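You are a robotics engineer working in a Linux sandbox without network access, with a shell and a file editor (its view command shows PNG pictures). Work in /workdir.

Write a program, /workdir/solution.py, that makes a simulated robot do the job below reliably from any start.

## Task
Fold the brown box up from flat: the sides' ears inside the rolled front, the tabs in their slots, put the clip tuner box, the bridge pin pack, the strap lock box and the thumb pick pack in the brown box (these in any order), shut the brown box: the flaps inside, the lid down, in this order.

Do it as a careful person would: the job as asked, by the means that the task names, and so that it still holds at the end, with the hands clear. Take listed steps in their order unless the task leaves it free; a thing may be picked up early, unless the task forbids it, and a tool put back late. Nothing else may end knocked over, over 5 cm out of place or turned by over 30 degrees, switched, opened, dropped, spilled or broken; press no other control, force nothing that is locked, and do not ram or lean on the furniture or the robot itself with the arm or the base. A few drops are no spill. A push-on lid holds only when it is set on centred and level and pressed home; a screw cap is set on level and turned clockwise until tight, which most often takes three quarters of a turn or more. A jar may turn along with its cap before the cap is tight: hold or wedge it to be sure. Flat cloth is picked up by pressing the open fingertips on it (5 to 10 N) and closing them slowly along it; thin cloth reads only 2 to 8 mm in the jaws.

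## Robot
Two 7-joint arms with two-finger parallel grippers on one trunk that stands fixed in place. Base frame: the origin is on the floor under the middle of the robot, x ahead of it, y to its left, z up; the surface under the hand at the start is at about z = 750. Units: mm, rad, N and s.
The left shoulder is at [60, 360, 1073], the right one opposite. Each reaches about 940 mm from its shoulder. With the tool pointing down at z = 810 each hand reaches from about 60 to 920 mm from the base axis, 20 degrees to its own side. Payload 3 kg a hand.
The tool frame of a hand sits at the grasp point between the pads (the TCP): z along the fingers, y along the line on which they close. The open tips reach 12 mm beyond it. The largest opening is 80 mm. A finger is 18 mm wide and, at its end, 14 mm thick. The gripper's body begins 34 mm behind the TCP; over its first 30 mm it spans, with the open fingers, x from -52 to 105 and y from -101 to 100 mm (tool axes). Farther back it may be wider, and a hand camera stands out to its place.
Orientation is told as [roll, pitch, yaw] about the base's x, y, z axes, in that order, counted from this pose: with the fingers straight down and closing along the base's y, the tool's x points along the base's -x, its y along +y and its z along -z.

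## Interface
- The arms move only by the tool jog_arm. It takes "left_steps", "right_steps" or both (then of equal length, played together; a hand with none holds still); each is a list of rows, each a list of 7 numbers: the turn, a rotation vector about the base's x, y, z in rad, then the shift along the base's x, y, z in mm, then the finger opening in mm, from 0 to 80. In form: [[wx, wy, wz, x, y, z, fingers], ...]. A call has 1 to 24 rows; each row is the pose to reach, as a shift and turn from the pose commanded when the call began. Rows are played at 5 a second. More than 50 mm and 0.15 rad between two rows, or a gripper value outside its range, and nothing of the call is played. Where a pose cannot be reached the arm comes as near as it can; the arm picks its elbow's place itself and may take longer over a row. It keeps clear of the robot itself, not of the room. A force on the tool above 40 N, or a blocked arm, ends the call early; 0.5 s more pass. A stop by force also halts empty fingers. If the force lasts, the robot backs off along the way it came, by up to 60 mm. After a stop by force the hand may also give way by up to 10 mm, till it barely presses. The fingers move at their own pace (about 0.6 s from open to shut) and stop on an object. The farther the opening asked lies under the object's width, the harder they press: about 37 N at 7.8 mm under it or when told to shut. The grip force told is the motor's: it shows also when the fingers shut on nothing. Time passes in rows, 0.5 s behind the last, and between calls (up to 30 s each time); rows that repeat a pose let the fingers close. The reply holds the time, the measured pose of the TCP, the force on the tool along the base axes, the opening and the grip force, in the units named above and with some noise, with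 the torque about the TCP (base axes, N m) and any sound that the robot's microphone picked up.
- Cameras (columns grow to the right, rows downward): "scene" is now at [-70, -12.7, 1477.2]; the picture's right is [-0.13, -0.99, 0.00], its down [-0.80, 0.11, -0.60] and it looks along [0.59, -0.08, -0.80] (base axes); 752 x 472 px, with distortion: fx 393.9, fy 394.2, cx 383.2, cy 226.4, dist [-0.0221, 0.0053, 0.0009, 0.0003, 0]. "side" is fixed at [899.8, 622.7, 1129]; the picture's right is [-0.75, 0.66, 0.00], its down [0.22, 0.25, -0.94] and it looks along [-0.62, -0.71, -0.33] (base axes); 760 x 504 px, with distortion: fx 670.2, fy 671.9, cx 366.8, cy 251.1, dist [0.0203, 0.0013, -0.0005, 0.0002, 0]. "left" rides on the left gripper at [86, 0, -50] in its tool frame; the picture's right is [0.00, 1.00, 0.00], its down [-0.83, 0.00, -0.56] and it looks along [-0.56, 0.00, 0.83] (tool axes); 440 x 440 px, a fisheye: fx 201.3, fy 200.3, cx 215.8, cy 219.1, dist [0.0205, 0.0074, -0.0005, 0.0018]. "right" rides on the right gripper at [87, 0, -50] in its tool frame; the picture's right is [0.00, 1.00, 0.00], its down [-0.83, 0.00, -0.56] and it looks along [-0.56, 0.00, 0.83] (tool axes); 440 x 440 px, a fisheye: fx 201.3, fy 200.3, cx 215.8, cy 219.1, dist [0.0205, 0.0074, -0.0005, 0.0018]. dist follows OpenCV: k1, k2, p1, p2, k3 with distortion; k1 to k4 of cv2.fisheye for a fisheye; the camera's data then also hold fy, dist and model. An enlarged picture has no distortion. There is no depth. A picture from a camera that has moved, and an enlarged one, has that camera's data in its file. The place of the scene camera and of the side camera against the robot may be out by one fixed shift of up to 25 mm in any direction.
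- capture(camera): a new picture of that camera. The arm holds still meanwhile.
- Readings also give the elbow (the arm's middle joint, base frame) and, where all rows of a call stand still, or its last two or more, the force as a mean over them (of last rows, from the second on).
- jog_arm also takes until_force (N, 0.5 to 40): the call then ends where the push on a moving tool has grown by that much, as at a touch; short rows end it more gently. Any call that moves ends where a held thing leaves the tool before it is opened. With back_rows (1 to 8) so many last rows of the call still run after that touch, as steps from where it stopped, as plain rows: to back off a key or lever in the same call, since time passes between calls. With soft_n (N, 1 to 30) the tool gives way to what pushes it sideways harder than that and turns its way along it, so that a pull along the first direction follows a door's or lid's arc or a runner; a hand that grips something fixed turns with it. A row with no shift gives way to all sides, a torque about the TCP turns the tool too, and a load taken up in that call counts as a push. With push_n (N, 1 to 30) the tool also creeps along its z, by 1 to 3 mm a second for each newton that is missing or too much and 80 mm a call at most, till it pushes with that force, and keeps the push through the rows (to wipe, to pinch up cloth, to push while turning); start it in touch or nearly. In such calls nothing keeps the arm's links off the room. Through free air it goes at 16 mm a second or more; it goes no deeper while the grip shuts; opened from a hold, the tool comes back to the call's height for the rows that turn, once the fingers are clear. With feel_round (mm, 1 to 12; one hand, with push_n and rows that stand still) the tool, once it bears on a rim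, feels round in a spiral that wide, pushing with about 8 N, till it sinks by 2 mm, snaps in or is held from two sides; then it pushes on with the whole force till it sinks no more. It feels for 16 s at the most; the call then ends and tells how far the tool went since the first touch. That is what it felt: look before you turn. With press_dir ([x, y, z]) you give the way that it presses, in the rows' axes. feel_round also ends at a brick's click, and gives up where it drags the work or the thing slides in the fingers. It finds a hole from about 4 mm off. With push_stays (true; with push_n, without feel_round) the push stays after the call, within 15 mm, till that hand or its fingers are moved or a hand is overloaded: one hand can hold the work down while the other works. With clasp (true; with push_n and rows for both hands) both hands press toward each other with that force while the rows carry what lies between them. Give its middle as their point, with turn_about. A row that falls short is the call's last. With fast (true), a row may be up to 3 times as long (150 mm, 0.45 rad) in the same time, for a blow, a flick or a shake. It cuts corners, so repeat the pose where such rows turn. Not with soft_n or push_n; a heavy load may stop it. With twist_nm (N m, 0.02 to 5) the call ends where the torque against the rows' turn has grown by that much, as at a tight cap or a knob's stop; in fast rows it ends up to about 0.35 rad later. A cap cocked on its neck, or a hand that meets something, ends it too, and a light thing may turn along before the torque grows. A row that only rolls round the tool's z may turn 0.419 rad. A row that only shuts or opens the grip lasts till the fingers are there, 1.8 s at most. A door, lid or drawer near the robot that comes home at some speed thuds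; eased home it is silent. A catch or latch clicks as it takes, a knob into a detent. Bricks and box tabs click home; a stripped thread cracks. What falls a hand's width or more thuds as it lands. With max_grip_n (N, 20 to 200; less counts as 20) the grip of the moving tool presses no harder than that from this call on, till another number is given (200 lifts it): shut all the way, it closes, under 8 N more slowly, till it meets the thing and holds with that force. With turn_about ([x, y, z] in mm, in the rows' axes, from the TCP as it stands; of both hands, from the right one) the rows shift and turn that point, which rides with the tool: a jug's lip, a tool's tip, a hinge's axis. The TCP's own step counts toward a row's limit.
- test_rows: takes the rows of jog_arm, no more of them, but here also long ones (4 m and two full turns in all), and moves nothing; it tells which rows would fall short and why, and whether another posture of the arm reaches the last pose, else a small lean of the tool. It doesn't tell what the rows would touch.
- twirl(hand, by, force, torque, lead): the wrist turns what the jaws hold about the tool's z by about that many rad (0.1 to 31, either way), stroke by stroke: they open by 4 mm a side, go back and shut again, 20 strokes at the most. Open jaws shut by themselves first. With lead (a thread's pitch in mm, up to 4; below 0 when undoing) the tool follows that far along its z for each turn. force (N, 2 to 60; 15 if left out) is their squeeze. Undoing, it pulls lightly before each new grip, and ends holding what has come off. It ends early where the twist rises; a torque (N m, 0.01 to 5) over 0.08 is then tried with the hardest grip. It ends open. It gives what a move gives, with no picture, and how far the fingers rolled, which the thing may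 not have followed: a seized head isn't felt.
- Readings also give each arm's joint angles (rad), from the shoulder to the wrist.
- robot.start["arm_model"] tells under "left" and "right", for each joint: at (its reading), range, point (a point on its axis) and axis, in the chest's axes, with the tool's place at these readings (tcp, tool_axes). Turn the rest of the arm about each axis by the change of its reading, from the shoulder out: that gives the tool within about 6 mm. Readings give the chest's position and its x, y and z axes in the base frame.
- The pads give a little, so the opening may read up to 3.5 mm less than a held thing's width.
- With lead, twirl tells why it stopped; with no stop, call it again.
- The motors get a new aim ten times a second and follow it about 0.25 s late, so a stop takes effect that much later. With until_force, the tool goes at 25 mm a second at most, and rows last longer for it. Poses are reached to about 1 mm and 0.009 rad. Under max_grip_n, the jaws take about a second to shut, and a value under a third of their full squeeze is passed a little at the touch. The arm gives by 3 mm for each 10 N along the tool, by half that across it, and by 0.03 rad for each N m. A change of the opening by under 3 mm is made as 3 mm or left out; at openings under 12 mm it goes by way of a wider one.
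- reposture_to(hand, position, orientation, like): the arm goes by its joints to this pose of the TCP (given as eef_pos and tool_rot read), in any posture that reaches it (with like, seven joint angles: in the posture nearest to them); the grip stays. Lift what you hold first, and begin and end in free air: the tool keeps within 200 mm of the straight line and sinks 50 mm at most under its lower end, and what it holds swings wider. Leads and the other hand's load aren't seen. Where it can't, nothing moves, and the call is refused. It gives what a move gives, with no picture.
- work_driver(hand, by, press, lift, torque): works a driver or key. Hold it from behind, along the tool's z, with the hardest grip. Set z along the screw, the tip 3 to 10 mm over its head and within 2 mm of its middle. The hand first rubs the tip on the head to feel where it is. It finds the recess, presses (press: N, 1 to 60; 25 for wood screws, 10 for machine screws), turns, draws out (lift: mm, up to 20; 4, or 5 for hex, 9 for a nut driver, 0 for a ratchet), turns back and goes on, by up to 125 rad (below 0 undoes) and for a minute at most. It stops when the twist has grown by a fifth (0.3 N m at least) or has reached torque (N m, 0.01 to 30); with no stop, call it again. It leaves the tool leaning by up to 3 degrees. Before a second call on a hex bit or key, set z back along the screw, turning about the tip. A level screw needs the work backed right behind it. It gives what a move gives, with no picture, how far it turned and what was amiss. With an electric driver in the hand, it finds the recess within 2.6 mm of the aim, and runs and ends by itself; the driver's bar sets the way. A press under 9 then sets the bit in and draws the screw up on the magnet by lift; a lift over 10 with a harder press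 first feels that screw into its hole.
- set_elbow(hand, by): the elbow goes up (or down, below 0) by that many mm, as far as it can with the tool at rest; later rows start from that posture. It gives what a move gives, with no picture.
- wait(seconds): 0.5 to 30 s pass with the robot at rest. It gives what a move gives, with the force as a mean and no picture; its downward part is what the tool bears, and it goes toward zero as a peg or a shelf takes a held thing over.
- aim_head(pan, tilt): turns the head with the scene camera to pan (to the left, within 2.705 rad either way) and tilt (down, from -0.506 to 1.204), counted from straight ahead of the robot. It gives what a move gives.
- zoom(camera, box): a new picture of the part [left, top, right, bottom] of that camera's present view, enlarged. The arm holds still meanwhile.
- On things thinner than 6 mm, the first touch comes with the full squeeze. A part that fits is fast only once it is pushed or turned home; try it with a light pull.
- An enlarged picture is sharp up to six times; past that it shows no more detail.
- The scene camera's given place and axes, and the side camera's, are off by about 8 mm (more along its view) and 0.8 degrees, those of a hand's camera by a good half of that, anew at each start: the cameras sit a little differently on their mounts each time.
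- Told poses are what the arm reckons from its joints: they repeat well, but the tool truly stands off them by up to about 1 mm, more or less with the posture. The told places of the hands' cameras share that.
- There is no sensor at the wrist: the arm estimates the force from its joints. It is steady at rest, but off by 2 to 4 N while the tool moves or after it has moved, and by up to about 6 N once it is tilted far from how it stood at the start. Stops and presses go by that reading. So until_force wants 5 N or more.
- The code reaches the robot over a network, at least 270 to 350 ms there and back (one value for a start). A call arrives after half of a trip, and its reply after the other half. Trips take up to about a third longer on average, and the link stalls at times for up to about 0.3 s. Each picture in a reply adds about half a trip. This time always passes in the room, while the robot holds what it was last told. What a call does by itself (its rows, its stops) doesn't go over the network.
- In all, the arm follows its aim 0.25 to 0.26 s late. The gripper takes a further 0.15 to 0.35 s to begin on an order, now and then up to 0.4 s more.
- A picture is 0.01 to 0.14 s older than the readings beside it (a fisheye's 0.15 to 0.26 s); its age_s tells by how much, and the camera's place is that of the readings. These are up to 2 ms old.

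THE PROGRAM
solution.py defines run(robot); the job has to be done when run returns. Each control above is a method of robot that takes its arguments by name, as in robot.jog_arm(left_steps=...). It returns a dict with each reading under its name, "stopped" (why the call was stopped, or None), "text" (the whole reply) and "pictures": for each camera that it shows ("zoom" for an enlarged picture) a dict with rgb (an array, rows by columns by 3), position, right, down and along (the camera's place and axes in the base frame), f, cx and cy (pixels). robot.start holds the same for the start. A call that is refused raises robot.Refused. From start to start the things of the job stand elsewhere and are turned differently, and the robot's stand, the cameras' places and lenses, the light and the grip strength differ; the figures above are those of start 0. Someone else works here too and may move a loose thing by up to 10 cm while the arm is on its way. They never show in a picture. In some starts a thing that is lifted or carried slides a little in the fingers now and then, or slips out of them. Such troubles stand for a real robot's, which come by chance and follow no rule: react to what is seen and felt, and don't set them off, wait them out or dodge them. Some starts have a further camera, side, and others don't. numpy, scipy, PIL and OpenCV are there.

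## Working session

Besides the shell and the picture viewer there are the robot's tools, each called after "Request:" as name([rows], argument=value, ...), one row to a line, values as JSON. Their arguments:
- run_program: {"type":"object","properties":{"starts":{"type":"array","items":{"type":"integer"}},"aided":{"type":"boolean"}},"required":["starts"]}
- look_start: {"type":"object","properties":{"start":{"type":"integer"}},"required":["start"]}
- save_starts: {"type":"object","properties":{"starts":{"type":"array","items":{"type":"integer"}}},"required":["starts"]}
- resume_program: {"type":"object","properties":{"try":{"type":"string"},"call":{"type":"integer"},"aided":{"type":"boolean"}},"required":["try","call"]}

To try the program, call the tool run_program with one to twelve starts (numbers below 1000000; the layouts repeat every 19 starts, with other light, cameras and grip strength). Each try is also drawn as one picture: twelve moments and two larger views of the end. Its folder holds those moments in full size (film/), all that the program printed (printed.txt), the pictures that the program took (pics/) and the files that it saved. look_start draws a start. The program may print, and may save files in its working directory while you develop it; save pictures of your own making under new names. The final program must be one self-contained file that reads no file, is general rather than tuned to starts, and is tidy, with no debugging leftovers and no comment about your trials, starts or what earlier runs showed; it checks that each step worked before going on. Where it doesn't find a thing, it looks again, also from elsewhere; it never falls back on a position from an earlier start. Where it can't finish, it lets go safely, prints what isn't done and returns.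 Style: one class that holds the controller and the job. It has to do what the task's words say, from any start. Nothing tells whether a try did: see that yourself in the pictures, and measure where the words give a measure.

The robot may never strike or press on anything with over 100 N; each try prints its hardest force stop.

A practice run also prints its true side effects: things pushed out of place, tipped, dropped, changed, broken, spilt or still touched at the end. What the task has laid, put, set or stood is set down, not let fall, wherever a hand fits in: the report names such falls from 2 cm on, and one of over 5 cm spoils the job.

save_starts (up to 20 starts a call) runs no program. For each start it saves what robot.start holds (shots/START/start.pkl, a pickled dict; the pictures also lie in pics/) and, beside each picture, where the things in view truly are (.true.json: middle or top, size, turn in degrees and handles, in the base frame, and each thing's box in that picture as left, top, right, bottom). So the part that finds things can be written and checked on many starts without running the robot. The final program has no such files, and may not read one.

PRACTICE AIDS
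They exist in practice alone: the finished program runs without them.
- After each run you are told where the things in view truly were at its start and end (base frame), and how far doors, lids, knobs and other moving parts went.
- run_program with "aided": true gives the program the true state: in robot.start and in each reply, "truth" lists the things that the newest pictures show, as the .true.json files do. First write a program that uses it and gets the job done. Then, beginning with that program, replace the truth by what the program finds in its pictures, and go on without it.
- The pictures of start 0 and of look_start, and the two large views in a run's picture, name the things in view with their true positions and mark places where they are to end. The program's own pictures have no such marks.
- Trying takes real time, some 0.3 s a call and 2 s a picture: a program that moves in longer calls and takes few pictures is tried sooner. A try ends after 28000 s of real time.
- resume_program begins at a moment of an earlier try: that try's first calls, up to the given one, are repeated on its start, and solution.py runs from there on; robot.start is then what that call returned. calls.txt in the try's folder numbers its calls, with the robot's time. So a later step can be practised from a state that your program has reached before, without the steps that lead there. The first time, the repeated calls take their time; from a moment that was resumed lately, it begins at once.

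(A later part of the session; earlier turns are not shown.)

```bash
cd /workdir/fin; sed -n 1,420p job.py
```

```text
# ---------------------------------------------------------------- the robot and its job

class BoxPacker:
    """Moves both arms, keeps track of the box and the goods, and does the job step by step."""

    def __init__(self, robot):
        self.robot, self.reading = robot, robot.start
        self.rise = dict.fromkeys(HANDS, 0)  # how much higher each hand truly stands than it is told
        self.aims = {hand: (*self.measured(hand), self.width(hand)) for hand in HANDS}
        self.errors = {hand: np.zeros(6) for hand in HANDS}
        self.box = self.edge = self.work = self.overlying = None
        self.card, self.goods, self.views, self.bumps = {}, {}, [], []
        self.posture, self.clicks = dict(POSTURE), 0

    # ------------------------------------------------------------ moving

    def measured(self, hand):
        turn = Rotation.from_euler('xyz', self.reading[hand + '_tool_rot']).as_matrix()
        return self.reading[hand + '_eef_pos'] + self.rise[hand] * UP, turn @ DOWN

    def width(self, hand):
        return self.reading[hand + '_width']

    def height(self, hand):
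        """Of the fingertips' lowest edge over the bench."""
        place, axes = self.measured(hand)
        return place[2] - BENCH_Z + 12 * axes[2, 2] - 7 * abs(axes[2, 0])

    def touching(self, hand, level):
        """Corrects the height of a hand whose fingertips press on something at a known level; gives the change."""
        change = np.clip(self.rise[hand] + level - self.height(hand), -.5, 3) - self.rise[hand]
        self.rise[hand] += change
        self.aims[hand] = shifted(self.aims[hand], z=change)
        return change

    def sync(self, hands):
        for hand in hands:
            self.aims[hand] = *self.measured(hand), self.aims[hand][2]

    def play(self, rows, slack=12, **options):
        """Plays a list of poses of the base frame for each hand, up to a touch if one is asked for.

        A hand may fall short of its last pose by slack.
        """
        count = max(map(len, rows.values()))
        while count:
            steps = {}
            for hand, poses in rows.items():
                poses = rows[hand] = poses + poses[-1:] * (count - len(poses))
                place, axes, _ = self.aims[hand]
                steps[hand + '_steps'] = [vec(*rotvec(a @ axes.T), *(p - place), w).tolist() for p, a, w in poses[:24]]
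            self.reading = self.robot.jog_arm(**steps, **options)
            self.clicks += (self.reading.get('heard') or '').count('click')
            stop, short = self.reading['stopped'] or '', 'out of reach' in self.reading['text']
            played = min(count, int(stop.split('row ')[1].split()[0]) if 'row ' in stop else 24)
            self.aims.update({hand: poses[played - 1] for hand, poses in rows.items()})
            if stop or short:
                miss, hand = max((np.linalg.norm(self.aims[hand][0] - self.measured(hand)[0]), hand) for hand in rows)
                self.sync(rows)
                if 'until_force' in options and not short and 'left the tool' not in stop:
                    return
                if stop and 'left the tool' not in stop or short and miss > slack:
                    raise RuntimeError(stop or f'out of reach of the {hand} hand')
                played -= bool(stop)
            rows = {hand: poses[played:] or poses[-1:] for hand, poses in rows.items()}
            count -= played

    def rows(self, hand, poses, step, turn):
        """Even rows from a hand's aim through poses of the base frame."""
        rows = [self.aims[hand]]
        for place, axes, opening in poses:
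            start, first, _ = rows[-1]
            twist = rotvec(axes @ first.T)
            count = int(np.ceil(max(np.linalg.norm(place - start) / step, np.linalg.norm(twist) / turn, 1e-9)))
            rows += [(start + (place - start) * k, rot(twist * k) @ first, opening)
                     for k in np.arange(1, count + 1) / count]
        return rows[1:]

    def move(self, paths, step=40, frame=None, **options):
        """Moves the hands through poses of the box frame, by at most step mm a row."""
        self.play({hand: self.rows(hand, [in_base(frame or self.box, pose) for pose in poses], step, .14)
                   for hand, poses in paths.items()}, **options)

    def travel(self, paths, frame=None):
        """Moves the hands quickly through free air, turning each wrist the way that it can go."""
        rows = {hand: [] for hand in paths}
        for hand, poses in paths.items():
            start, (yaw, lean) = self.aims[hand][0], yaw_and_lean(hand, self.aims[hand][1])
            for pose in poses:
                place, axes, opening = in_base(frame or self.box, pose)
                last_yaw, last_lean = yaw_and_lean(hand, axes)
                turn = np.radians(abs(last_yaw - yaw)) + np.linalg.norm(last_lean - lean)
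                count = int(np.ceil(max(np.linalg.norm(place - start) / 80, turn / .38, 1e-9)))
                rows[hand] += [(start + (place - start) * k,
                                rot(lean + (last_lean - lean) * k) @ tool(yaw + (last_yaw - yaw) * k), opening)
                               for k in np.arange(1, count + 1) / count]
                if len(poses) > 1:
                    rows[hand].append(rows[hand][-1])
                start, yaw, lean = place, last_yaw, last_lean
        self.play(rows, fast=True)
        self.sync(paths)
        self.ease_elbows()

    def ease_elbows(self, lowest=1080):
        """Lifts the right elbow if it has sunk behind the trunk, and swings the left one out if that arm is cramped."""
        x, _, z = self.reading['right_elbow']
        if x < -120 and z < lowest:
            self.reading = self.robot.set_elbow(hand=RIGHT, by=1190 - z)
        joints = self.reading['left_joint angles']
        if abs(joints[1]) < .35 and joints[3] > 2.75:
            self.reading = self.robot.set_elbow(hand=LEFT, by=-55)

    def aim(self, hand):
        return in_frame(self.box, self.aims[hand])

    def abreast(self):
        """The far and the near hand when both work side by side, so that the arms do not cross."""
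        return HANDS if self.edge['yaw'] > -25 else HANDS[::-1]

    def enter(self, poses):
        """Takes both hands from home to poses over the box, the left one last."""
        self.travel({hand: [waypoint(hand, self.box, poses[hand])] + [poses[hand]] * (hand == RIGHT) for hand in HANDS})
        self.travel({LEFT: [poses[LEFT]]})

    def go_home(self):
        """Takes both hands up and to their ends of the box, the left one first, and resets the elbows."""
        frame = {**self.box, 'yaw': self.edge['yaw']}
        poses = {hand: in_frame(frame, self.aims[hand]) for hand in HANDS}
        above = {hand: shifted(pose, z=max(0, 100 - pose[0][2])) for hand, pose in poses.items()}
        above[LEFT] = roomy(LEFT, frame, above[LEFT])
        away = [hand for hand in HANDS if np.linalg.norm(poses[hand][0] - home(hand, frame)[0]) > 25]
        with suppress(RuntimeError):
            if away:
                ways = {hand: [waypoint(hand, frame, above[hand])] for hand in away}
                self.travel({hand: [above[hand]] + ways[hand] * (hand == LEFT) for hand in away}, frame)
                self.travel({hand: ways[hand] * (hand == RIGHT) + [home(hand, frame)] for hand in away}, frame)
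        for hand in HANDS:
            place, axes, _ = in_base(frame, home(hand, frame))
            drift = np.abs(vec(*self.reading[hand + '_joint angles']) - self.posture[hand])
            if self.height(hand) < 20:
                raise RuntimeError(f'the {hand} hand does not come free')
            if drift[1] > .15 or drift[2] > .7 or np.linalg.norm(self.aims[hand][0] - place) > 30:
                self.reading = self.robot.reposture_to(
                    hand=hand, position=place.tolist(), like=self.posture[hand],
                    orientation=Rotation.from_matrix(axes @ DOWN).as_euler('xyz').tolist())
                self.sync([hand])

    def swing_elbow(self, out):
        self.posture[RIGHT] = ELBOW_OUT if out else POSTURE[RIGHT]
        self.go_home()

    def let_go(self):
        """Sets down what is held, opens the fingers and draws both hands back along them."""
        with suppress(self.robot.Refused):
            self.ease_elbows()
        self.sync(HANDS)
        for hand in [hand for hand in HANDS if 1.5 < self.width(hand) < 14 or self.reading[hand + '_grasp_force'] > 5
                     and self.width(hand) > 1.5]:
            with suppress(RuntimeError):
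                if self.width(hand) > 20:
                    self.move({hand: [shifted(self.aim(hand), z=min(0, 6 - self.height(hand)))]}, 5, until_force=6)
            with suppress(RuntimeError):
                self.move({hand: [opened(self.aim(hand), min(80, max(24, self.width(hand) + 12)))] * 3})
        for hand in HANDS[::-1]:
            with suppress(RuntimeError):
                free = shifted(self.aim(hand), -20 * (self.height(hand) < -2))
                self.move({hand: [free, shifted(free, *(-45 * free[1][:, 2]))]}, 15)
        if 'lid' in self.box:
            with suppress(RuntimeError):
                self.move({LEFT: [shifted(self.aim(LEFT), z=max(0, 250 - self.height(LEFT)))]})

    # ------------------------------------------------------------ looking

    def view(self, hand):
        picture = self.robot.capture(camera=hand)['pictures'][hand]
        return corrected(make_view(hand, picture, self.card.get(hand)), self.errors[hand])

    def survey(self):
        """Finds the blank, the bench's edge and the goods, and calibrates the hand cameras."""
        for head in (None, (0, .9), (.45, .85), (-.45, .85)):
            if head:
                self.robot.aim_head(pan=head[0], tilt=head[1])
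            scene = make_view('scene', self.robot.capture(camera='scene')['pictures']['scene'])
            box = search_box([scene], {'x': 500, 'y': -50, 'yaw': 0}, 350, 66)
            frame = frame_at(box, 0, 70, -np.clip(box['yaw'], -30, 30))
            self.travel({hand: [roomy(hand, frame, (vec(20, y, 290), tool(), 80))]
                         for hand, y in ((LEFT, 210), (RIGHT, -210))}, frame)
            views = [self.view(hand) for hand in HANDS]
            self.box, _, agreement = fit_box(views, search_box(views, box, 120, 30), ['x', 'y', 'yaw'], HANDS)
            rise, self.edge = find_edge(views, self.box)
            if agreement < .6 or rise < 30:
                continue
            self.go_home()
            views += [self.view(hand) for hand in HANDS]
            self.box, errors, agreement = fit_box(views, self.box, ['x', 'y', 'yaw'], HANDS, (20, 12, 8, 5, 3, 3))
            if agreement > .75:
                break
        else:
            raise RuntimeError('the flat box was not found')
        self.errors, self.card = errors, {view['camera']: view['colour'] for view in views}
        self.views = [corrected(view, errors[view['camera']]) for view in views]
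        self.edge = find_edge(self.views[:2], self.box)[1]
        self.overlying = lying_on(self.views[::2], self.box)
        self.work = work_place(frame_at(self.box, 0, min([0, *room_behind(self.box, self.overlying)])), self.edge)
        for name in GOODS:
            self.spot(name, self.views)

    def look(self, expected):
        """Measures the box's place and the angles of the panels that a step should have folded, from higher up if need be."""
        if self.clicks:
            self.box.update(ROLLED)
            expected = {name: angle for name, angle in expected.items() if name not in ROLLED}
        self.views = [self.view(hand) for hand in HANDS]
        box, agreement = refit_box(self.views, self.box, expected)
        if agreement < .6:
            self.travel({hand: [shifted(self.aim(hand), z=120)] for hand in HANDS})
            self.views += [self.view(hand) for hand in HANDS]
            self.go_home()
            box, agreement = refit_box(self.views, self.box, expected)
        if agreement < .5:
            raise RuntimeError('the box was not found')
        self.goods.update({name: frame_at(box, *place_in(self.box, self.goods[name])) for name in GOODS if self.packed(name)})
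        self.box = box

    def spot(self, name, views, around=None, reach=300):
        """Notes where one of the goods lies, if a view shows it round a frame or below its camera.

        A weaker match will do right at that frame, and a distant look leaves a place alone that it confirms.
        """
        found = [find_good(view, name, (around['x'], around['y']) if around else view['position'], reach) for view in views]
        score, good = max(found, key=lambda pair: pair[0])
        seen = score > (.45 if around and distance(around, good) < 15 else .6)
        if seen and (around or name not in self.goods or distance(self.goods[name], good) > 12):
            self.goods[name] = good
        return seen

    def find(self, name):
        """Looks for one of the goods from one place after another."""
        self.go_home()
        if self.spot(name, [self.view(hand) for hand in HANDS]):
            return
        for hand, y in ((RIGHT, -40), (LEFT, 240), (RIGHT, -330), (LEFT, 520)):
            self.travel({hand: [roomy(hand, self.box, (vec(70, y, 230), tool(), 80))]})
            found = self.spot(name, [self.view(hand)])
            self.go_home()
            if found:
                return
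        raise RuntimeError(f'the {name} was not found')

    # ------------------------------------------------------------ doing and checking

    def achieve(self, what, done, step, expected=None, attempts=3):
        """Repeats a step until the cameras show that it is done."""
        for _ in range(attempts):
            if done():
                return
            try:
                step()
                self.go_home()
                self.look(expected or {})
            except (RuntimeError, self.robot.Refused) as trouble:
                print(f'Trouble while trying to {what}: {trouble}')
                self.let_go()
                self.go_home()
                self.look(expected or {})
        if not done():
            raise RuntimeError(f'could not {what}')

    def crease(self, step, expected, share=.6, must_finish=False):
        """Repeats a step until its panels stay folded by a share of the expected angles."""
        def cleared_step():
            nonlocal must_finish
            if not self.clicks:
                self.clear_way()
            step()
            must_finish = False

        def folded():
            return not must_finish and all(self.box.get(name, 0) > share * angle for name, angle in expected.items())

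        self.achieve('fold the ' + ' and '.join(expected), folded, cleared_step, expected)

    def run(self):
        jobs = [('folding the box up', self.fold_up), ('packing the goods', self.pack), ('shutting the box', self.shut)]
        try:
            while jobs:
                jobs[0][1]()
                jobs.pop(0)
        except (RuntimeError, self.robot.Refused) as trouble:
            print(f'Not done: {", ".join(name for name, _ in jobs)} ({trouble}).')
            if self.box:
                with suppress(RuntimeError, self.robot.Refused):
                    self.let_go()
                    self.go_home()

    def fold_up(self):
        """Creases each panel far enough to stay, rolls the front over the ears and latches it."""
        self.survey()
        self.achieve("bring the blank to the bench's edge", self.overhangs, self.push_to_edge, attempts=6)
        self.crease(self.hook_near_side, {'near side': 44})
        self.achieve('push the blank back', lambda: place_in(self.box, self.work)[0] < 10, self.push_back)
        self.work = frame_at(self.work, 0, place_in(self.work, self.box)[1])
        self.crease(partial(self.tilt, 1, SIDE_X, 30, 80, 14, 50, 60), {'far side': 16}, .45)
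        self.crease(partial(self.fold, 1, 'side', 55, 0, 95), {'far side': 50})
        self.crease(self.fold_wings, {'near wing': 91, 'far wing': 91}, .92)
        self.swing_elbow(out=self.abreast() != HANDS)
        self.crease(partial(self.fold_pair, 'side', 15, 40, 158), {'near side': 82, 'far side': 82}, .8)
        self.swing_elbow(out=False)
        self.crease(partial(self.fold_ears, -1), {'near front ear': 84, 'far front ear': 84}, .4, True)
        self.crease(self.tilt_over_front, {'front': 18}, .45)
        self.achieve('roll the front in', lambda: self.clicks, self.roll_front, SPRUNG, 4)
        self.crease(partial(self.fold_ears, 1), {'near back ear': 85, 'far back ear': 85}, .4, True)
        self.crease(self.fold_flap, {'flap': 62})

    def pack(self):
        for _ in range(8):
            for name in GOODS:
                if name not in self.goods:
                    self.find(name)
            loose = [name for name in GOODS if not self.packed(name)]
            if not loose:
                return
            name = min(loose, key=lambda name: self.awkwardness(name, self.grip_for(name)))
            self.achieve(f'pack the {name}', partial(self.packed, name), partial(self.put_in, name), attempts=5)
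        raise RuntimeError('the goods do not stay in the box')

    def shut(self):
        self.swing_elbow(out=True)
        self.achieve('raise the lid', lambda: self.lid_angle() > 12, self.raise_lid, {'back': 30})
        self.achieve('swing the lid over', lambda: self.lid_angle() > 150, self.close_lid, SHUT)
        self.achieve('press the lid down', self.lid_is_down, self.press_lid)

    # ------------------------------------------------------------ placing the blank

    def overhangs(self):
        (x, _, yaw), (least, most) = place_in(self.edge, self.box), hooking_range(self.edge)
        return least < x < most and abs(yaw) < 2.5 and not self.shift(9)

    def shift(self, slack=0):
        """How far the blank is to be pushed lengthwise now.

        It is drawn out from under things first; else it goes toward its place, but not by a trifle, off the bench
        or deeper into it.
        """
        shift = place_in(slide_plan(self.box, self.edge)[0][-1], self.work)[1]
        before, after = (place_in(self.edge, frame_at(self.box, 0, y))[0] for y in (0, shift))
        trifle = -np.interp(self.work['x'], (380, 440), (12, 33)) - slack < shift < 33 + slack
        shift *= not trifle and 60 < after < before + abs(shift) / 7
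        room = min(room_behind(self.box, self.overlying), default=1e3)
        return min(shift, room - 25) if -120 < room < 0 else shift * (shift < room)

    def crowding(self, frames, pose):
        """A cost for what has been seen or felt where the fingertips of a pose would stand on the bench."""
        patches = [fingertips(frame, pose, 5) for frame in frames]
        bare = min([self.free(patch) for patch in patches if to_frame(self.edge, patch)[:, 0].min() > 10], default=1)
        spots = [frame_at(frame, *pose[0][:2]) for frame in frames]
        return (5000 * max(0, .96 - bare) + 1000 * any(meets(self.overlying, spot, 50, 34) for spot in spots)
                + 2000 * sum(meets([bump], spots[0], 12, 12) for bump in self.bumps))

    def end_contact(self, shift):
        """The fingers for a lengthwise shift, moved a little aside if their place is crowded."""
        return min((partial(behind_blank, shift, x) for x in (0, -7, 7)),
                   key=lambda fingers: self.crowding([self.box], fingers(8, 0)))

    def contacts(self):
        """The contacts for the slide to the edge that have free room, lie within easy reach and far apart."""
        def cost(hand, contact):
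            pose = beside_blank(hand, contact, 8, 0)
            reaches = [reach_to(hand, frame, *(pose[0] - 210 * pose[1][:, 2])[:2]) for frame in frames]
            return (np.interp(min(reaches) - NEAREST[hand], (-300, -35, 20), (5000, 170, 0)) + max(0, max(reaches) - 740)
                    + np.interp(abs(contact[1]), (0, 70, 340), (160, 27, 0)) + self.crowding(frames, pose))

        frames, choices = slide_plan(self.box, self.edge)
        return min(choices, key=lambda choice: sum(cost(*item) for item in choice.items()))

    def way(self):
        """Points of the bench that the blank or the fingers have yet to pass over."""
        frames, fingers = [self.box], []
        if self.box.get('near side', 0) < 25:
            shift = self.shift()
            frames = [frame_at(self.box, 0, y) for y in arc(0, shift, 30)]
            frames += slide_plan(frames[-1], self.edge)[0]
            if shift:
                fingers = [fingertips(self.box, self.end_contact(shift)(8, 0))]
            else:
                fingers = [fingertips(frame, beside_blank(*item, 8, 0)) for item in self.contacts().items() for frame in frames]
        back = 0 if 'far side' in self.box else place_in(frames[-1], self.work)[0]
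        return np.vstack([swept(frames + with_room(frames[-1]) + with_room(frame_at(frames[-1], back, 0))), *fingers])

    def skim(self, fingers):
        """Lowers fingertips beside the blank and feels for the bench; gives the heights to ask for that just clear it."""
        def poses(*heights):
            return {hand: [finger(z) for z in heights] for hand, finger in fingers.items()}

        try:
            self.travel({hand: [roomy(hand, self.box, finger(60)), finger(50)] for hand, finger in fingers.items()})
            for _ in range(2):
                self.move(poses(6), 5, until_force=8)
                if not self.reading['stopped']:
                    break
            else:
                raise RuntimeError(self.reading['stopped'])
            feeling = [hand for hand in fingers if to_frame(self.edge, self.aims[hand][0])[0] > 30]
            self.move({hand: [finger(z) for z in arc(4.5, -3.5 if hand in feeling else 1.5, 1)]
                       for hand, finger in fingers.items()})
            for hand in fingers:
                if self.height(hand) > (1.8 if hand in feeling else 3):
                    raise RuntimeError(f'the {hand} hand came down on something')
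                if hand in feeling:
                    self.touching(hand, 0)
        except RuntimeError as trouble:
            self.bumps += [to_base(self.box, finger(0)[0]) for hand, finger in fingers.items() if hand in str(trouble)]
            raise
        self.move(poses(4, 1.5, 1.5))
        return {hand: 2.3 - self.height(hand) for hand in fingers}

    def push_to_edge(self):
        self.clear_way()
```

```bash
cd /workdir/fin; sed -n 420,871p job.py
```

```text
        self.clear_way()
        if self.shift():
            self.push_along(self.shift())
        else:
            self.push_sideways()

    def push_sideways(self):
        """Slides and turns the blank with two fingertips far apart on its outline."""
        def finger(hand, gap, z):
            return beside_blank(hand, contacts[hand], gap, z)

        frames, contacts = slide_plan(self.box, self.edge)[0], self.contacts()
        self.swing_elbow(out=contacts[LEFT][0] < 0)
        self.posture = dict(POSTURE)
        z = self.skim({hand: partial(finger, hand, 8) for hand in HANDS})
        self.move({hand: [finger(hand, 8, z[hand])] for hand in HANDS})
        paths = {hand: [in_base(frame, finger(hand, 0, z[hand])) for frame in frames] for hand in HANDS}
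        count = 1 + int(max(np.linalg.norm(path[1][0] - path[2][0]) for path in paths.values()) / 10)
        self.play({hand: self.rows(hand, path[:1], 6, 1) + [
            (a[0] + (b[0] - a[0]) * k, b[1], 0) for a, b in zip(path, path[1:]) for k in np.arange(1, count + 1) / count]
            for hand, path in paths.items()})
        self.box.update(frames[-1])
        self.move({hand: [finger(hand, 6, z[hand] + 3), finger(hand, 6, 40)] for hand in HANDS}, 30)

    def push_along(self, shift):
        """Slides the blank lengthwise with two fingertips on its end."""
        hand, fingers = RIGHT if shift > 0 else LEFT, self.end_contact(shift)
        z = self.skim({hand: partial(fingers, 8)})[hand]
        self.move({hand: [fingers(8, z), fingers(-abs(shift), z), fingers(6 - abs(shift), z + 3)]}, 10)
        self.box.update(frame_at(self.box, 0, shift))

    def push_back(self):
        """Pushes the blank away from the edge by its raised near side."""
        self.clear_way()
        side = partial(against, (-SIDE_X, 70, HALF), NEAR, self.box['near side'], SIDE_D, 5, 80, 14)
        shift, hand = place_in(self.box, self.work)[0], max(HANDS, key=lambda hand: reach_to(hand, self.box, -120, 70))
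        self.travel({hand: [waypoint(hand, self.box, side(-12)), shifted(side(-12), z=50)]})
        self.move({hand: [side(-12)]}, 25)
        self.move({hand: [side(0), shifted(side(0), shift), shifted(side(0), shift - 26)]}, 12)
        self.box.update(frame_at(self.box, shift, 0))

    # ------------------------------------------------------------ folding

    def pin_down(self, hand, pin, others):
        """Pins board to the bench with about 20 N while the other hand moves; pin gives the pose for a height."""
        self.move({hand: [pin(z) for z in (15, 7, 4, -1, -4.4, -4.4)], **others}, 25)
        if self.touching(hand, 3.3) > .8:
            self.move({hand: [pin(-4.4)]})

    def hook_near_side(self):
        """Folds the overhanging near side up from below while the left hand pins the floor."""
        def hook(angle, bite=3.5):
            return against((-SIDE_X, y, HALF), NEAR, angle, SIDE_D, 25, 0, bite=bite, floor=-50)

        y = np.clip(-40 - self.box['y'], -40, 60)
        pin = partial(tips, 10, min(y + 30, 50), FAR, 16, 80)
        self.enter({LEFT: pin(45), RIGHT: shifted(hook(0, -11), z=60)})
        self.pin_down(LEFT, pin, {RIGHT: [shifted(hook(0, -11), z=z) for z in (30, 12, 8)] + [hook(0, -5)]})
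        self.move({RIGHT: [hook(0, -2), hook(0, 1)] + [hook(angle) for angle in (4, *arc(13, 88), 88)]}, 28)
        self.move({RIGHT: [hook(angle, 0) for angle in (75, 60, 45)] + [hook(38, -14)]})

    def tilt(self, g, hinge_x, pin_y, opening, lean, top, y):
        """Starts a crease: pins a far (g = 1) or near panel and tilts the blank up by its other side."""
        def hook(angle, bite=2, give=10):
            c, s = cos_sin(angle)
            hinge = g * (hinge_x - (SIDE_X + hinge_x) * c), y, HALF + (SIDE_X + hinge_x) * s
            return against(hinge, out, side + angle + give, SIDE_D, 25 + .35 * angle, 0, 40, bite, 5, g < 0)

        out, side = (NEAR, self.box['near side']) if g > 0 else (FAR, self.box['far side'])
        pin = partial(tips, g * (hinge_x + 13), pin_y, 180 - out, lean, opening)
        other, hand = self.abreast() if hinge_x == SIDE_X else HANDS
        while y > -30 and reach_to(hand, self.box, -g * 216, y) > 780:
            y, top = y - 5, top + .4
        self.enter({other: pin(70), hand: shifted(hook(0, -28, 0), z=60)})
        self.ease_elbows(1170)
        self.pin_down(other, pin, {hand: [shifted(hook(0, -26, 0), z=10), hook(0, -10, 0)]})
        self.move({hand: [hook(0, 0, 6), hook(0, 3, 22), hook(3, 3, 18)]
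                   + [hook(angle) for angle in (*arc(8, top, 8), top)]}, 30, slack=35)
        self.move({hand: [hook(angle, 0, 3) for angle in arc(top - 10, 15, 10)] + [hook(10, -15, 0), hook(0, -26, 0)]}, 45)
        self.move({other: [pin(17)]}, 6)

    def fold(self, g, kind, y, opening, top, from_home=True):
        """Folds the far (g = 1) or near side or wing to an angle while the other hand pins the blank."""
        def hook(angle, bite=3.5):
            lean = np.interp(angle, (16, 30, 70, 125), (7, 8, 14, 20) if g > 0 else (13, 18, 18, 21))
            return against((g * hinge_x, y + stagger, HALF), out, angle, depth, lean, opening,
                           np.interp(angle, (100, 150), (12, 7)), bite, 1.5)

        hand, other = self.abreast()[::g]
        out, name = (FAR, 'far ' + kind) if g > 0 else (NEAR, 'near ' + kind)
        hinge_x, depth, spread, clear = (SIDE_X, SIDE_D, 80, 70) if kind == 'side' else (WING_X, WING_D, 60, 62)
        stagger, hold = (23 if hand == LEFT else -23, 6) if top > 120 else (0, 1)
        pin_x = -12 * g if g > 0 or self.box['far ' + kind] > 65 else 22 if kind == 'side' else 26
        pin = partial(tips, pin_x, y - stagger, 180 - out, 17 + g, spread)
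        first, rest, gap = self.box[name], .52 * top - 4, 7.5 if g > 0 else 11
        hover = {hand: shifted(hook(first, -gap), z=clear - 7), other: pin(clear)}
        if from_home:
            self.enter(hover)
        else:
            self.travel({key: [pose] for key, pose in hover.items()})
        self.pin_down(other, pin, {hand: [shifted(hook(first, -gap), z=10), hook(first, 1.5 - gap)]})
        self.move({hand: [hook(first, -3), hook(first, 1)] + [hook(angle) for angle in arc(first + 6, top)]
                   + [hook(top)] * hold}, 28)
        self.move({hand: [hook(angle, 0) for angle in arc(top - 14, rest, 17)] + [hook(rest - 4, -12)]})
        free = hook(rest - 4, -14)
        self.move({hand: [shifted(free, z=max(10, clear + 14 - free[0][2]))], other: [pin(clear)]})
        if kind == 'side' and top > 120:
            self.box.update({ear: -28 for ear, panel in PANELS.items() if panel[0] == name})

    def fold_pair(self, kind, y, opening, top):
        """Overfolds both sides or both wings, so that they spring back to upright."""
        todo = [g for g, name in ((-1, 'near '), (1, 'far ')) if self.box[name + kind] < top / 2]
        for g in todo:
            self.fold(g, kind, y, opening, top, g == todo[0])

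    def fold_wings(self):
        """Starts the creases of the wings that are low, further if they have been started before, and overfolds them."""
        for g, name, pin_y, top, y in ((1, 'far wing', 240, 60, 72), (-1, 'near wing', 225, 58, 62)):
            angle = self.box.get(name, 0)
            if angle < 25:
                self.crease(partial(self.tilt, g, WING_X, pin_y, 60, 5, top + 5 * (angle > 5), y), {name: 18}, .45, True)
        self.fold_pair('wing', 240, 20, 169)

    def fold_ears(self, f):
        """Overfolds the front (f = -1) or back ears inward while the other hand holds the box."""
        def finger(g, angle, up=0, gap=0):
            c, s = cos_sin(angle)
            x, y = (vec(g * SIDE_X, f * EAR_Y) + 42 * vec(-g * s, f * c)
                    + (HALF + gap + 15.3 * abs(c) + 8.5 * abs(s)) * vec(g * c, f * s))
            return tips(x, y, out, lean, 0, z + up)

        hand, out, lean, z, top = (RIGHT, FRONT, 14, 18, 160) if f < 0 else (LEFT, BACK, 22, 23, 178)
        pin = partial(tips, 0, 120, FAR, 0, 80)
        if f < 0:
            self.travel({RIGHT: [finger(1, -45, 70, 8)], LEFT: [pin(120), pin(62)]})
            self.pin_down(LEFT, pin, {RIGHT: [finger(1, -45, 20, 8), finger(1, -45, 0, 8)]})
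        else:
            self.square_up(0)
            self.travel({LEFT: [finger(1, -45, 45, 8)]})
        for g in (1, -1):
            self.move({hand: [finger(g, -45, 45, 8)] * (g < 0) + [finger(g, -45, 0, 8)]
                       + [finger(g, angle) for angle in [*arc(-45, top, 20)] + [top] * 5 + [*arc(top - 25, 90, 25)]]
                       + [finger(g, 80, 10, 3), finger(g, 80, 45, 3)]}, 32)
        if f > 0:
            self.release(RIGHT, 30)

    def grip(self, hand, pose, opening, others):
        """Takes hold of a wall from above, while the other hand travels."""
        self.travel({hand: [opened(shifted(pose, z=50), opening)], **others})
        self.move({hand: [opened(pose, opening)]}, 25)
        self.move({hand: [pose] * 2})
        if not 1.2 < self.width(hand) < 14:
            raise RuntimeError('the wall is not between the fingers')

    def square_up(self, deeper):
        """Takes the box by its rolled front and slides it to its place, or that much deeper into the bench."""
        self.grip(RIGHT, FRONT_GRIP, 34, {})
        self.box.update(frame_at(self.work, deeper, 0))
        self.move({RIGHT: [FRONT_GRIP]}, 15)

    def release(self, hand, opening):
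        free = opened(self.aim(hand), opening)
        self.move({hand: [free, free, shifted(free, z=50)]})

    def tilt_over_front(self):
        """Starts the front's crease: pins the front and tilts the blank up by a wing."""
        def lifted(angle):
            return hinged(hinged(wing, BACK_Y, min(1, angle / 20)), FRONT_Y, angle)

        wing, pin = (vec(WING_X, 270, 27), facing(BACK, 24), 0), partial(tips, 0, -122, FRONT, 20, 40)
        self.grip(LEFT, wing, 30, {RIGHT: [pin(60)]})
        self.pin_down(RIGHT, pin, {})
        self.move({LEFT: [lifted(angle) for angle in [3, *arc(8, 49, 6)] + [49] * 12 + [*arc(43, 17, 6)]]}, 48)
        self.move({RIGHT: [pin(z) for z in (3, 30, 70)], LEFT: [lifted(angle) for angle in (17, 17, 12, 7, 2, 0)]})
        self.release(LEFT, 30)

    def roll_front(self):
        """Folds the front up over the ears, rolls it inward and presses its tabs into their slots."""
        def outer(angle, bite=4):
            return against((0, FRONT_Y, HALF), FRONT, angle, 105.3, np.interp(angle, (50, 90), (25, 20)), 0, bite=bite)

        def upper(angle, bite=3):
            return against((0, -88.5, 51.3), FRONT, angle, 52, np.interp(angle, (110, 170), (20, 10)), 0,
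                           np.interp(angle, (140, 190), (13, 8)), bite)

        def astride(y, z, lean):
            return at((0, y, z), tool(0, lean, FRONT), (0, -22, 12), 44)

        side, first = (vec(69.5, 45, 37), facing(BACK, 20), 0), self.box['front']
        if self.box.get('top', 0) < 25:
            self.grip(LEFT, side, 44, {RIGHT: [shifted(outer(first, -14), z=30)]})
            self.move({RIGHT: [outer(first, bite) for bite in (-14, -3, 1)] + [outer(angle) for angle in arc(first + 5, 92, 9)]
                       + [upper(angle) for angle in [*arc(110, 200)] + [200] * 6]}, 28)
            self.move({RIGHT: [upper(angle, 0) for angle in (170, 140, 115)] + [outer(85, 0), outer(70, 0), outer(60, -10),
                                                                                 shifted(outer(60, -10), y=-25, z=20)]})
            self.travel({RIGHT: [astride(-195, 95, 20)]})
        else:
            self.grip(LEFT, side, 44, {RIGHT: [astride(-195, 95, 20)]})
        self.move({RIGHT: [astride(*pose) for pose in ((-195, 50, 25), (-150, 55, 25), (-115, 48, 25), (-102, 41, 25),
                                                       (-94, 35, 23), (-93.5, 31, 14), (-93.5, 28, 7))]}, 22)
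        free = opened(side, 30)
        self.move({LEFT: [free, free, shifted(free, z=45), shifted(free, y=90, z=80)]})
        self.latch()

    def latch(self):
        """Squeezes the rolled front flat, then presses on it in a loose hold until the tabs click, and once more."""
        def fingers(z, opening):
            return vec(0, -71.5, z + 12), tool(), opening

        def press(depth, opening):
            with suppress(RuntimeError):
                self.move({RIGHT: [fingers(12, 15)] * 2 + [fingers(z, opening) for z in (12, 12, depth, depth, depth, 7)]}, 3)

        self.move({RIGHT: [fingers(29, 44), fingers(29, 27), fingers(29, 27), fingers(12, 27)]}, 8)
        for _ in range(5):
            self.move({RIGHT: [fingers(12, 0)] * 3})
            if self.width(RIGHT) < 10.5:
                break
            self.move({RIGHT: [fingers(12, min(80, self.width(RIGHT) + 6))] * 2})
        for depth, opening in ((2, 9.3), (1, 9.3), (0, 8.6), (0, 9.9), (0, 8)):
            if self.clicks < 2:
                press(depth, opening)
        press(0, 15)
        self.release(RIGHT, 80)
        self.box.update(frame_at(self.box, 0, 16.8))

    def fold_flap(self):
        """Pitches the box until the left hand can take the flat flap, then overfolds the flap."""
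        def pitched(pose, angle):
            return shifted(hinged(pose, -93, angle, 0), z=.6 * angle)

        ready, shares = pitched(flap_grip(80, 42), 30), np.arange(1, 9) / 8
        self.square_up(np.clip(440 - self.work['x'], 0, 40))
        self.travel({LEFT: [(vec(0, 330, 330), tool(0, 30, BACK), 80), ready]})
        self.move({RIGHT: [pitched(FRONT_GRIP, angle) for angle in arc(7, 30, 7)]}, 15)
        self.move({LEFT: [pitched(flap_grip(80), 30)]}, 25)
        self.move({LEFT: [pitched(flap_grip(), 30)] * 2})
        self.move({RIGHT: [pitched(FRONT_GRIP, 30 - 30 * k) for k in shares],
                   LEFT: [pitched(on_flap(flap_grip(), 70 * k, 8 * k), 30 - 30 * k) for k in shares]}, 48)
        free = opened(FRONT_GRIP, 30)
        self.move({RIGHT: [free, free, shifted(free, z=70), shifted(free, y=-80, z=100)]})
        self.move({LEFT: [on_flap(flap_grip(), angle, 8) for angle in [*arc(70, 120, 7)] + [120] * 10 + [*arc(120, 62, 7)]]
                   + [on_flap(flap_grip(20, back), 62, 8) for back in (0, 0, 60)]})

    # ------------------------------------------------------------ the goods

    def packed(self, name):
        if name not in self.goods:
            return False
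        x, y, _ = to_frame(self.box, good_corners(name, self.goods[name])).T
        return abs(x).max() < 63 and -78 < y.min() and y.max() < 85

    def hand_for(self, good):
        return RIGHT if place_in(self.box, good)[1] < 80 else LEFT

    def obstacles(self, name):
        """Points of the raised panels, of the goods other than one and of what the fingers have come down on."""
        borders = box_borders(self.box)[0]
        return np.vstack([borders[borders[:, 2] > BENCH_Z + 8], *self.bumps,
                          *[good_outline(other, good) for other, good in self.goods.items() if other != name]])

    def awkwardness(self, name, grip):
        """0 for a grip that suits the packing, 1 for one that only serves to shift the thing, more without finger room."""
        return (2 * meets(self.obstacles(name), grip, 24, grip['across'] + 50)
                + bool(grip['lean'] or grip['across'] != GOODS[name][2]))

    def grip_for(self, name, lean=0):
        """The best grip on one of the goods, leaning at least as asked."""
        good = self.goods[name]
        hand = self.hand_for(good)
        lean = max(lean, needed_lean(hand, good), key=abs)
        yaw = outward_yaw(hand, good) if lean else 45 if hand == RIGHT else -45
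        return min(grips_on(name, good, yaw, lean), key=partial(self.awkwardness, name))

    def pick(self, name, grip):
        """Looks at one of the goods from close by and takes it up; gives the hand and the grip as it was taken."""
        hand = self.hand_for(self.goods.pop(name))
        aside = in_base(self.box, roomy(RIGHT, self.box, shifted(home(RIGHT, self.box), y=-90)))
        self.travel({RIGHT: [in_frame(grip, aside)], hand: [over_good(grip, 61, 80)]}, grip)
        if not self.spot(name, [self.view(hand)], grip, 130):
            raise RuntimeError(f'the {name} does not lie where it was seen')
        seen = grips_on(name, self.goods[name], grip['yaw'], grip['lean'])[0]
        if distance(grip, seen) > 25 or seen['across'] != grip['across']:
            raise RuntimeError(f'the {name} has moved')
        self.move({hand: [over_good(seen, z, seen['across'] + 14) for z in (61, 61, 50, 26, 26)]}, frame=seen)
        if not self.lower(hand, seen, 0, seen['across'] + 14, 4):
            self.bumps += [to_base(seen, (0, side * (seen['across'] / 2 + 15), 0)) for side in (1, -1)]
            raise RuntimeError('a finger came down on something')
        del self.goods[name]
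        self.move({hand: [over_good(seen, 0, 0)] * 3}, frame=seen)
        if abs(self.width(hand) - seen['across'] + 1) > 5:
            raise RuntimeError(f'the {name} is not between the fingers')
        self.move({hand: [over_good(seen, CARRY_Z[hand], 0)]}, frame=seen)
        return hand, seen

    def lower(self, hand, grip, z, opening, slack):
        """Goes down over a grip frame until a touch; tells whether the hand came within slack of height z."""
        for _ in range(2):
            self.move({hand: [over_good(grip, z, opening)]}, 5, grip, until_force=8)
            above = self.measured(hand)[0][2] - BENCH_Z - over_good(grip, z, 0)[0][2]
            if above < min(slack, 9):
                break
        return above < slack

    def carry(self, name, grip, target, floor=0):
        """Sets one of the goods down at a frame, or back where it was if something is in the way."""
        hand, origin = self.pick(name, grip)
        for grip, z in (({**origin, **target}, floor), (origin, 0)):
            above = in_frame(self.box, in_base(grip, over_good(grip, CARRY_Z[hand], 0)))
            self.travel({hand: [roomy(hand, self.box, self.aim(hand), 410)] * (hand == LEFT) + [above]})
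            down = self.width(hand) > 20 and self.lower(hand, grip, z - 3, 0, 25 if z else 12)
            if self.width(hand) < 20:
                raise RuntimeError(f'the {name} slipped out')
            if down:
                break
            self.move({hand: [over_good(grip, CARRY_Z[hand], 0)]}, frame=grip)
        else:
            raise RuntimeError(f'the {name} cannot be set down')
        self.release(hand, grip['across'] + 6)
        self.goods[name] = frame_at(grip, 0, 0, 90 * (grip['across'] > grip['along']))
        return hand

    def put_in(self, name):
        """Sets one of the goods into its place in the box, by way of a better spot if it lies awkwardly."""
        if name not in self.goods:
            self.find(name)
        grip = self.grip_for(name)
        if self.awkwardness(name, grip) % 2:
            self.set_aside(name, np.vstack([box_borders({**self.box, **frame})[0] for frame in with_room(self.box)]), 54)
            return
        hand = self.carry(name, grip, frame_at(self.box, *GOODS[name][3]), 2 * HALF)
        self.travel({hand: [(vec(60, 0, 150), tool(), 80)]})
        view = self.view(hand)
        for inside in [other for other in GOODS if self.packed(other)]:
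            del self.goods[inside]
            self.spot(inside, [view], self.box, 80)

    def blocking(self):
        """The goods that lie where the blank or the fingers have to go, those with finger room first."""
        for name in GOODS:
            self.spot(name, self.views)
        way = self.way()
        return sorted((name for name, good in self.goods.items() if meets(way, good, *vec(*GOODS[name][0][:2]) + 10)),
                      key=lambda name: self.awkwardness(name, self.grip_for(name)))

    def clear_way(self):
        self.achieve('clear the way', lambda: not self.blocking(), lambda: self.set_aside(self.blocking()[0], self.way(), 16),
                     attempts=8)

    def set_aside(self, name, way, margin):
        """Carries one of the goods to a bare patch off a way, near by and within easy reach if it can."""
        good, obstacles = self.goods[name], self.obstacles(name)
        hand = self.hand_for(good)
        grips = {lean: self.grip_for(name, lean) for lean in range(-24, 29, 4)}
        spots = [frame_at(self.edge, x, y) for x in range(40, 400, 10) for y in range(-600, 750, 10)]
        spots = [spot for spot in spots if self.hand_for(spot) == hand and 240 < reach_to(hand, spot) < 835]
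        for spot in sorted(spots, key=lambda spot: distance(good, spot) + 15 * max(
                0, NEAREST[hand] + 20 - reach_to(hand, spot), reach_to(hand, spot) - 745) + 200 * (place_in(self.edge, spot)[0] > 275)):
            grip = grips[needed_lean(hand, spot)]
            along, across = grip['along'], grip['across']
            for spot['yaw'] in [outward_yaw(hand, spot)] if grip['lean'] else spot['yaw'] + vec(0, 90 if hand == RIGHT else -90):
                if meets(obstacles, spot, along + margin, across + 54) or meets(way, spot, along + 22, across + 22):
                    continue
                patch = grid(spot, arc(-along / 2 - 9, along / 2 + 9, 4), arc(-across / 2 - 28, across / 2 + 28, 4))
                needed = (np.abs(to_frame(spot, patch)[..., 1]) < across / 2 + 11) | (to_frame(self.edge, patch)[..., 0] > 290)
                hidden = np.all(np.abs(to_frame(grip, patch)[..., :2]) < (along / 2 + 12, across / 2 + 12), -1)
                if np.all(hidden | ~needed) or self.free(patch[needed & ~hidden], 'cloth') > .96:
                    self.carry(name, grip, spot)
                    return
        raise RuntimeError('there is no free room on the bench')

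    def free(self, points, *also):
        """The share of points of the bench at which the better view shows nothing but wood, board or the like."""
        return max(sum(sample(view[ground], project(view, points)) for ground in ('wood', 'card', *also)).clip(0, 1).mean()
                   for view in self.views)

    # ------------------------------------------------------------ the lid

    def lid_angle(self):
        return self.box.get('back', 0) + self.box.get('lid', 0)

    def raise_lid(self):
        """Pushes the back ears in, then swings the lid up by its flap, kept taut so that the back wall rises with it."""
        def held(lid, opening=0, back=0):
            return on_flap(flap_grip(opening, back + 4), 72 - .34 * lid, lid, min(3, lid / 15))

        self.grip(RIGHT, shifted(SIDE_GRIP, y=55), 30, {LEFT: [tips(0, 118, BACK, 10, 30, 70)]})
        self.move({LEFT: [tips(0, y, BACK, 10, 30, z) for y, z in ((118, 25), (91, 25), (91, 25), (108, 70))]}, 15)
        self.travel({LEFT: [held(0, 30, 50)]})
        self.move({LEFT: [held(0, 30)], RIGHT: [shifted(SIDE_GRIP, y=55, z=-2)]}, 20)
        self.move({LEFT: [held(0)] * 2})
        self.move({LEFT: [held(lid) for lid in [*arc(6, 92, 9)] + [92] * 8 + [*arc(83, 38, 9)]]
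                   + [held(38, 24, back) for back in (0, 0, 60)]})
        self.release(RIGHT, 30)

    def close_lid(self):
        """Swings the lid over with the left hand and presses it down while the right tucks the flap in."""
        top = self.swing_creased_lid() if self.lid_angle() > 66 else self.swing_lid()
        self.move({LEFT: [top(148, 30), top(162, 25)]}, 10)
        for z in (60, 63):
            with suppress(RuntimeError):
                self.move({RIGHT: [fingertip(FRONT, y, z + up, 20) for y, up in ((-120, 3), (-90, 1), (-79, 0))]}, 12)
                break
        self.move({LEFT: [top(166, 24), top(171, 24)]}, 5)
        self.move({RIGHT: [fingertip(FRONT, -100, 64, 20), fingertip(FRONT, -140, 110, 20)]}, 25)
        self.push_lid_home(top)

    def swing_lid(self):
        """Swings the lid past upright by its far end and catches it by its back; gives the left hand's poses on it."""
        def behind(angle, bite=2):
            return against(on_lid(angle, 0), BACK, angle, FLAP_Y - LID_Y, 25, 0, np.interp(angle, (60, 110), (18, 35)), bite)

        first, free = min(self.lid_angle() - 4, 110), opened(SIDE_GRIP, 30)
        self.grip(RIGHT, SIDE_GRIP, 30, {LEFT: [shifted(behind(first, -25), z=70)]})
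        self.move({LEFT: [behind(first, -25)] + [behind(angle) for angle in arc(first, 120, 9)]})
        self.travel({LEFT: [opened(on_top(118, 30, 125), 0)]})
        self.move({LEFT: [on_top(118, 30, 125)] * 2})
        self.move({LEFT: [on_top(120, 33, 100), on_top(124, 33, 78), on_top(130, 33)]}, 20)
        self.move({RIGHT: [free, free, shifted(free, y=-22, z=38), shifted(free, y=-60, z=48),
                           fingertip(FRONT, -170, 72, 17)]}, 35)
        self.move({LEFT: [on_top(139, 32)]}, 10)
        return on_top

    def swing_creased_lid(self):
        """Pushes the back wall upright by itself, so that the wings of a lid that has been shut before clear the ears."""
        top = partial(on_top, astride=False)
        self.square_up(np.clip(440 - self.work['x'], 0, 40))
        self.release(RIGHT, 30)
        self.travel({LEFT: [fingertip(BACK, 290, 56, 43)], RIGHT: [fingertip(FRONT, -120, 80, 30)]})
        self.move({LEFT: [fingertip(BACK, 150, 50, 43)], RIGHT: [fingertip(FRONT, y, 30, 30) for y in (-110, -93)]}, 25)
        self.move({LEFT: [fingertip(BACK, y, z, 43) for y, z in ((110, 50), (95, 54), (86, 61), (70, 73))] + [top(144, 32)]}, 8)
        self.move({RIGHT: [fingertip(FRONT, -130, 35, 30), fingertip(FRONT, -170, 72, 17)]}, 35)
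        return top

    def push_lid_home(self, top):
        self.move({LEFT: [top(175, 14), top(180, 6), top(181.5, 4), top(181.5, 4)]}, 4)
        self.move({LEFT: [shifted(top(180, 4), z=z) for z in (5, 80)]}, 25)

    def press_lid(self):
        self.travel({LEFT: [shifted(on_top(170, 14), z=70)]})
        self.push_lid_home(on_top)

    def lid_is_down(self):
        """Looks across the box, where a lid that gapes stands out against the bench."""
        self.travel({LEFT: [(vec(-110, 40, 170), tool(), 80)]})
        self.look(SHUT)
        self.go_home()
        return self.lid_angle() > 175


def run(robot):
    BoxPacker(robot).run()
```

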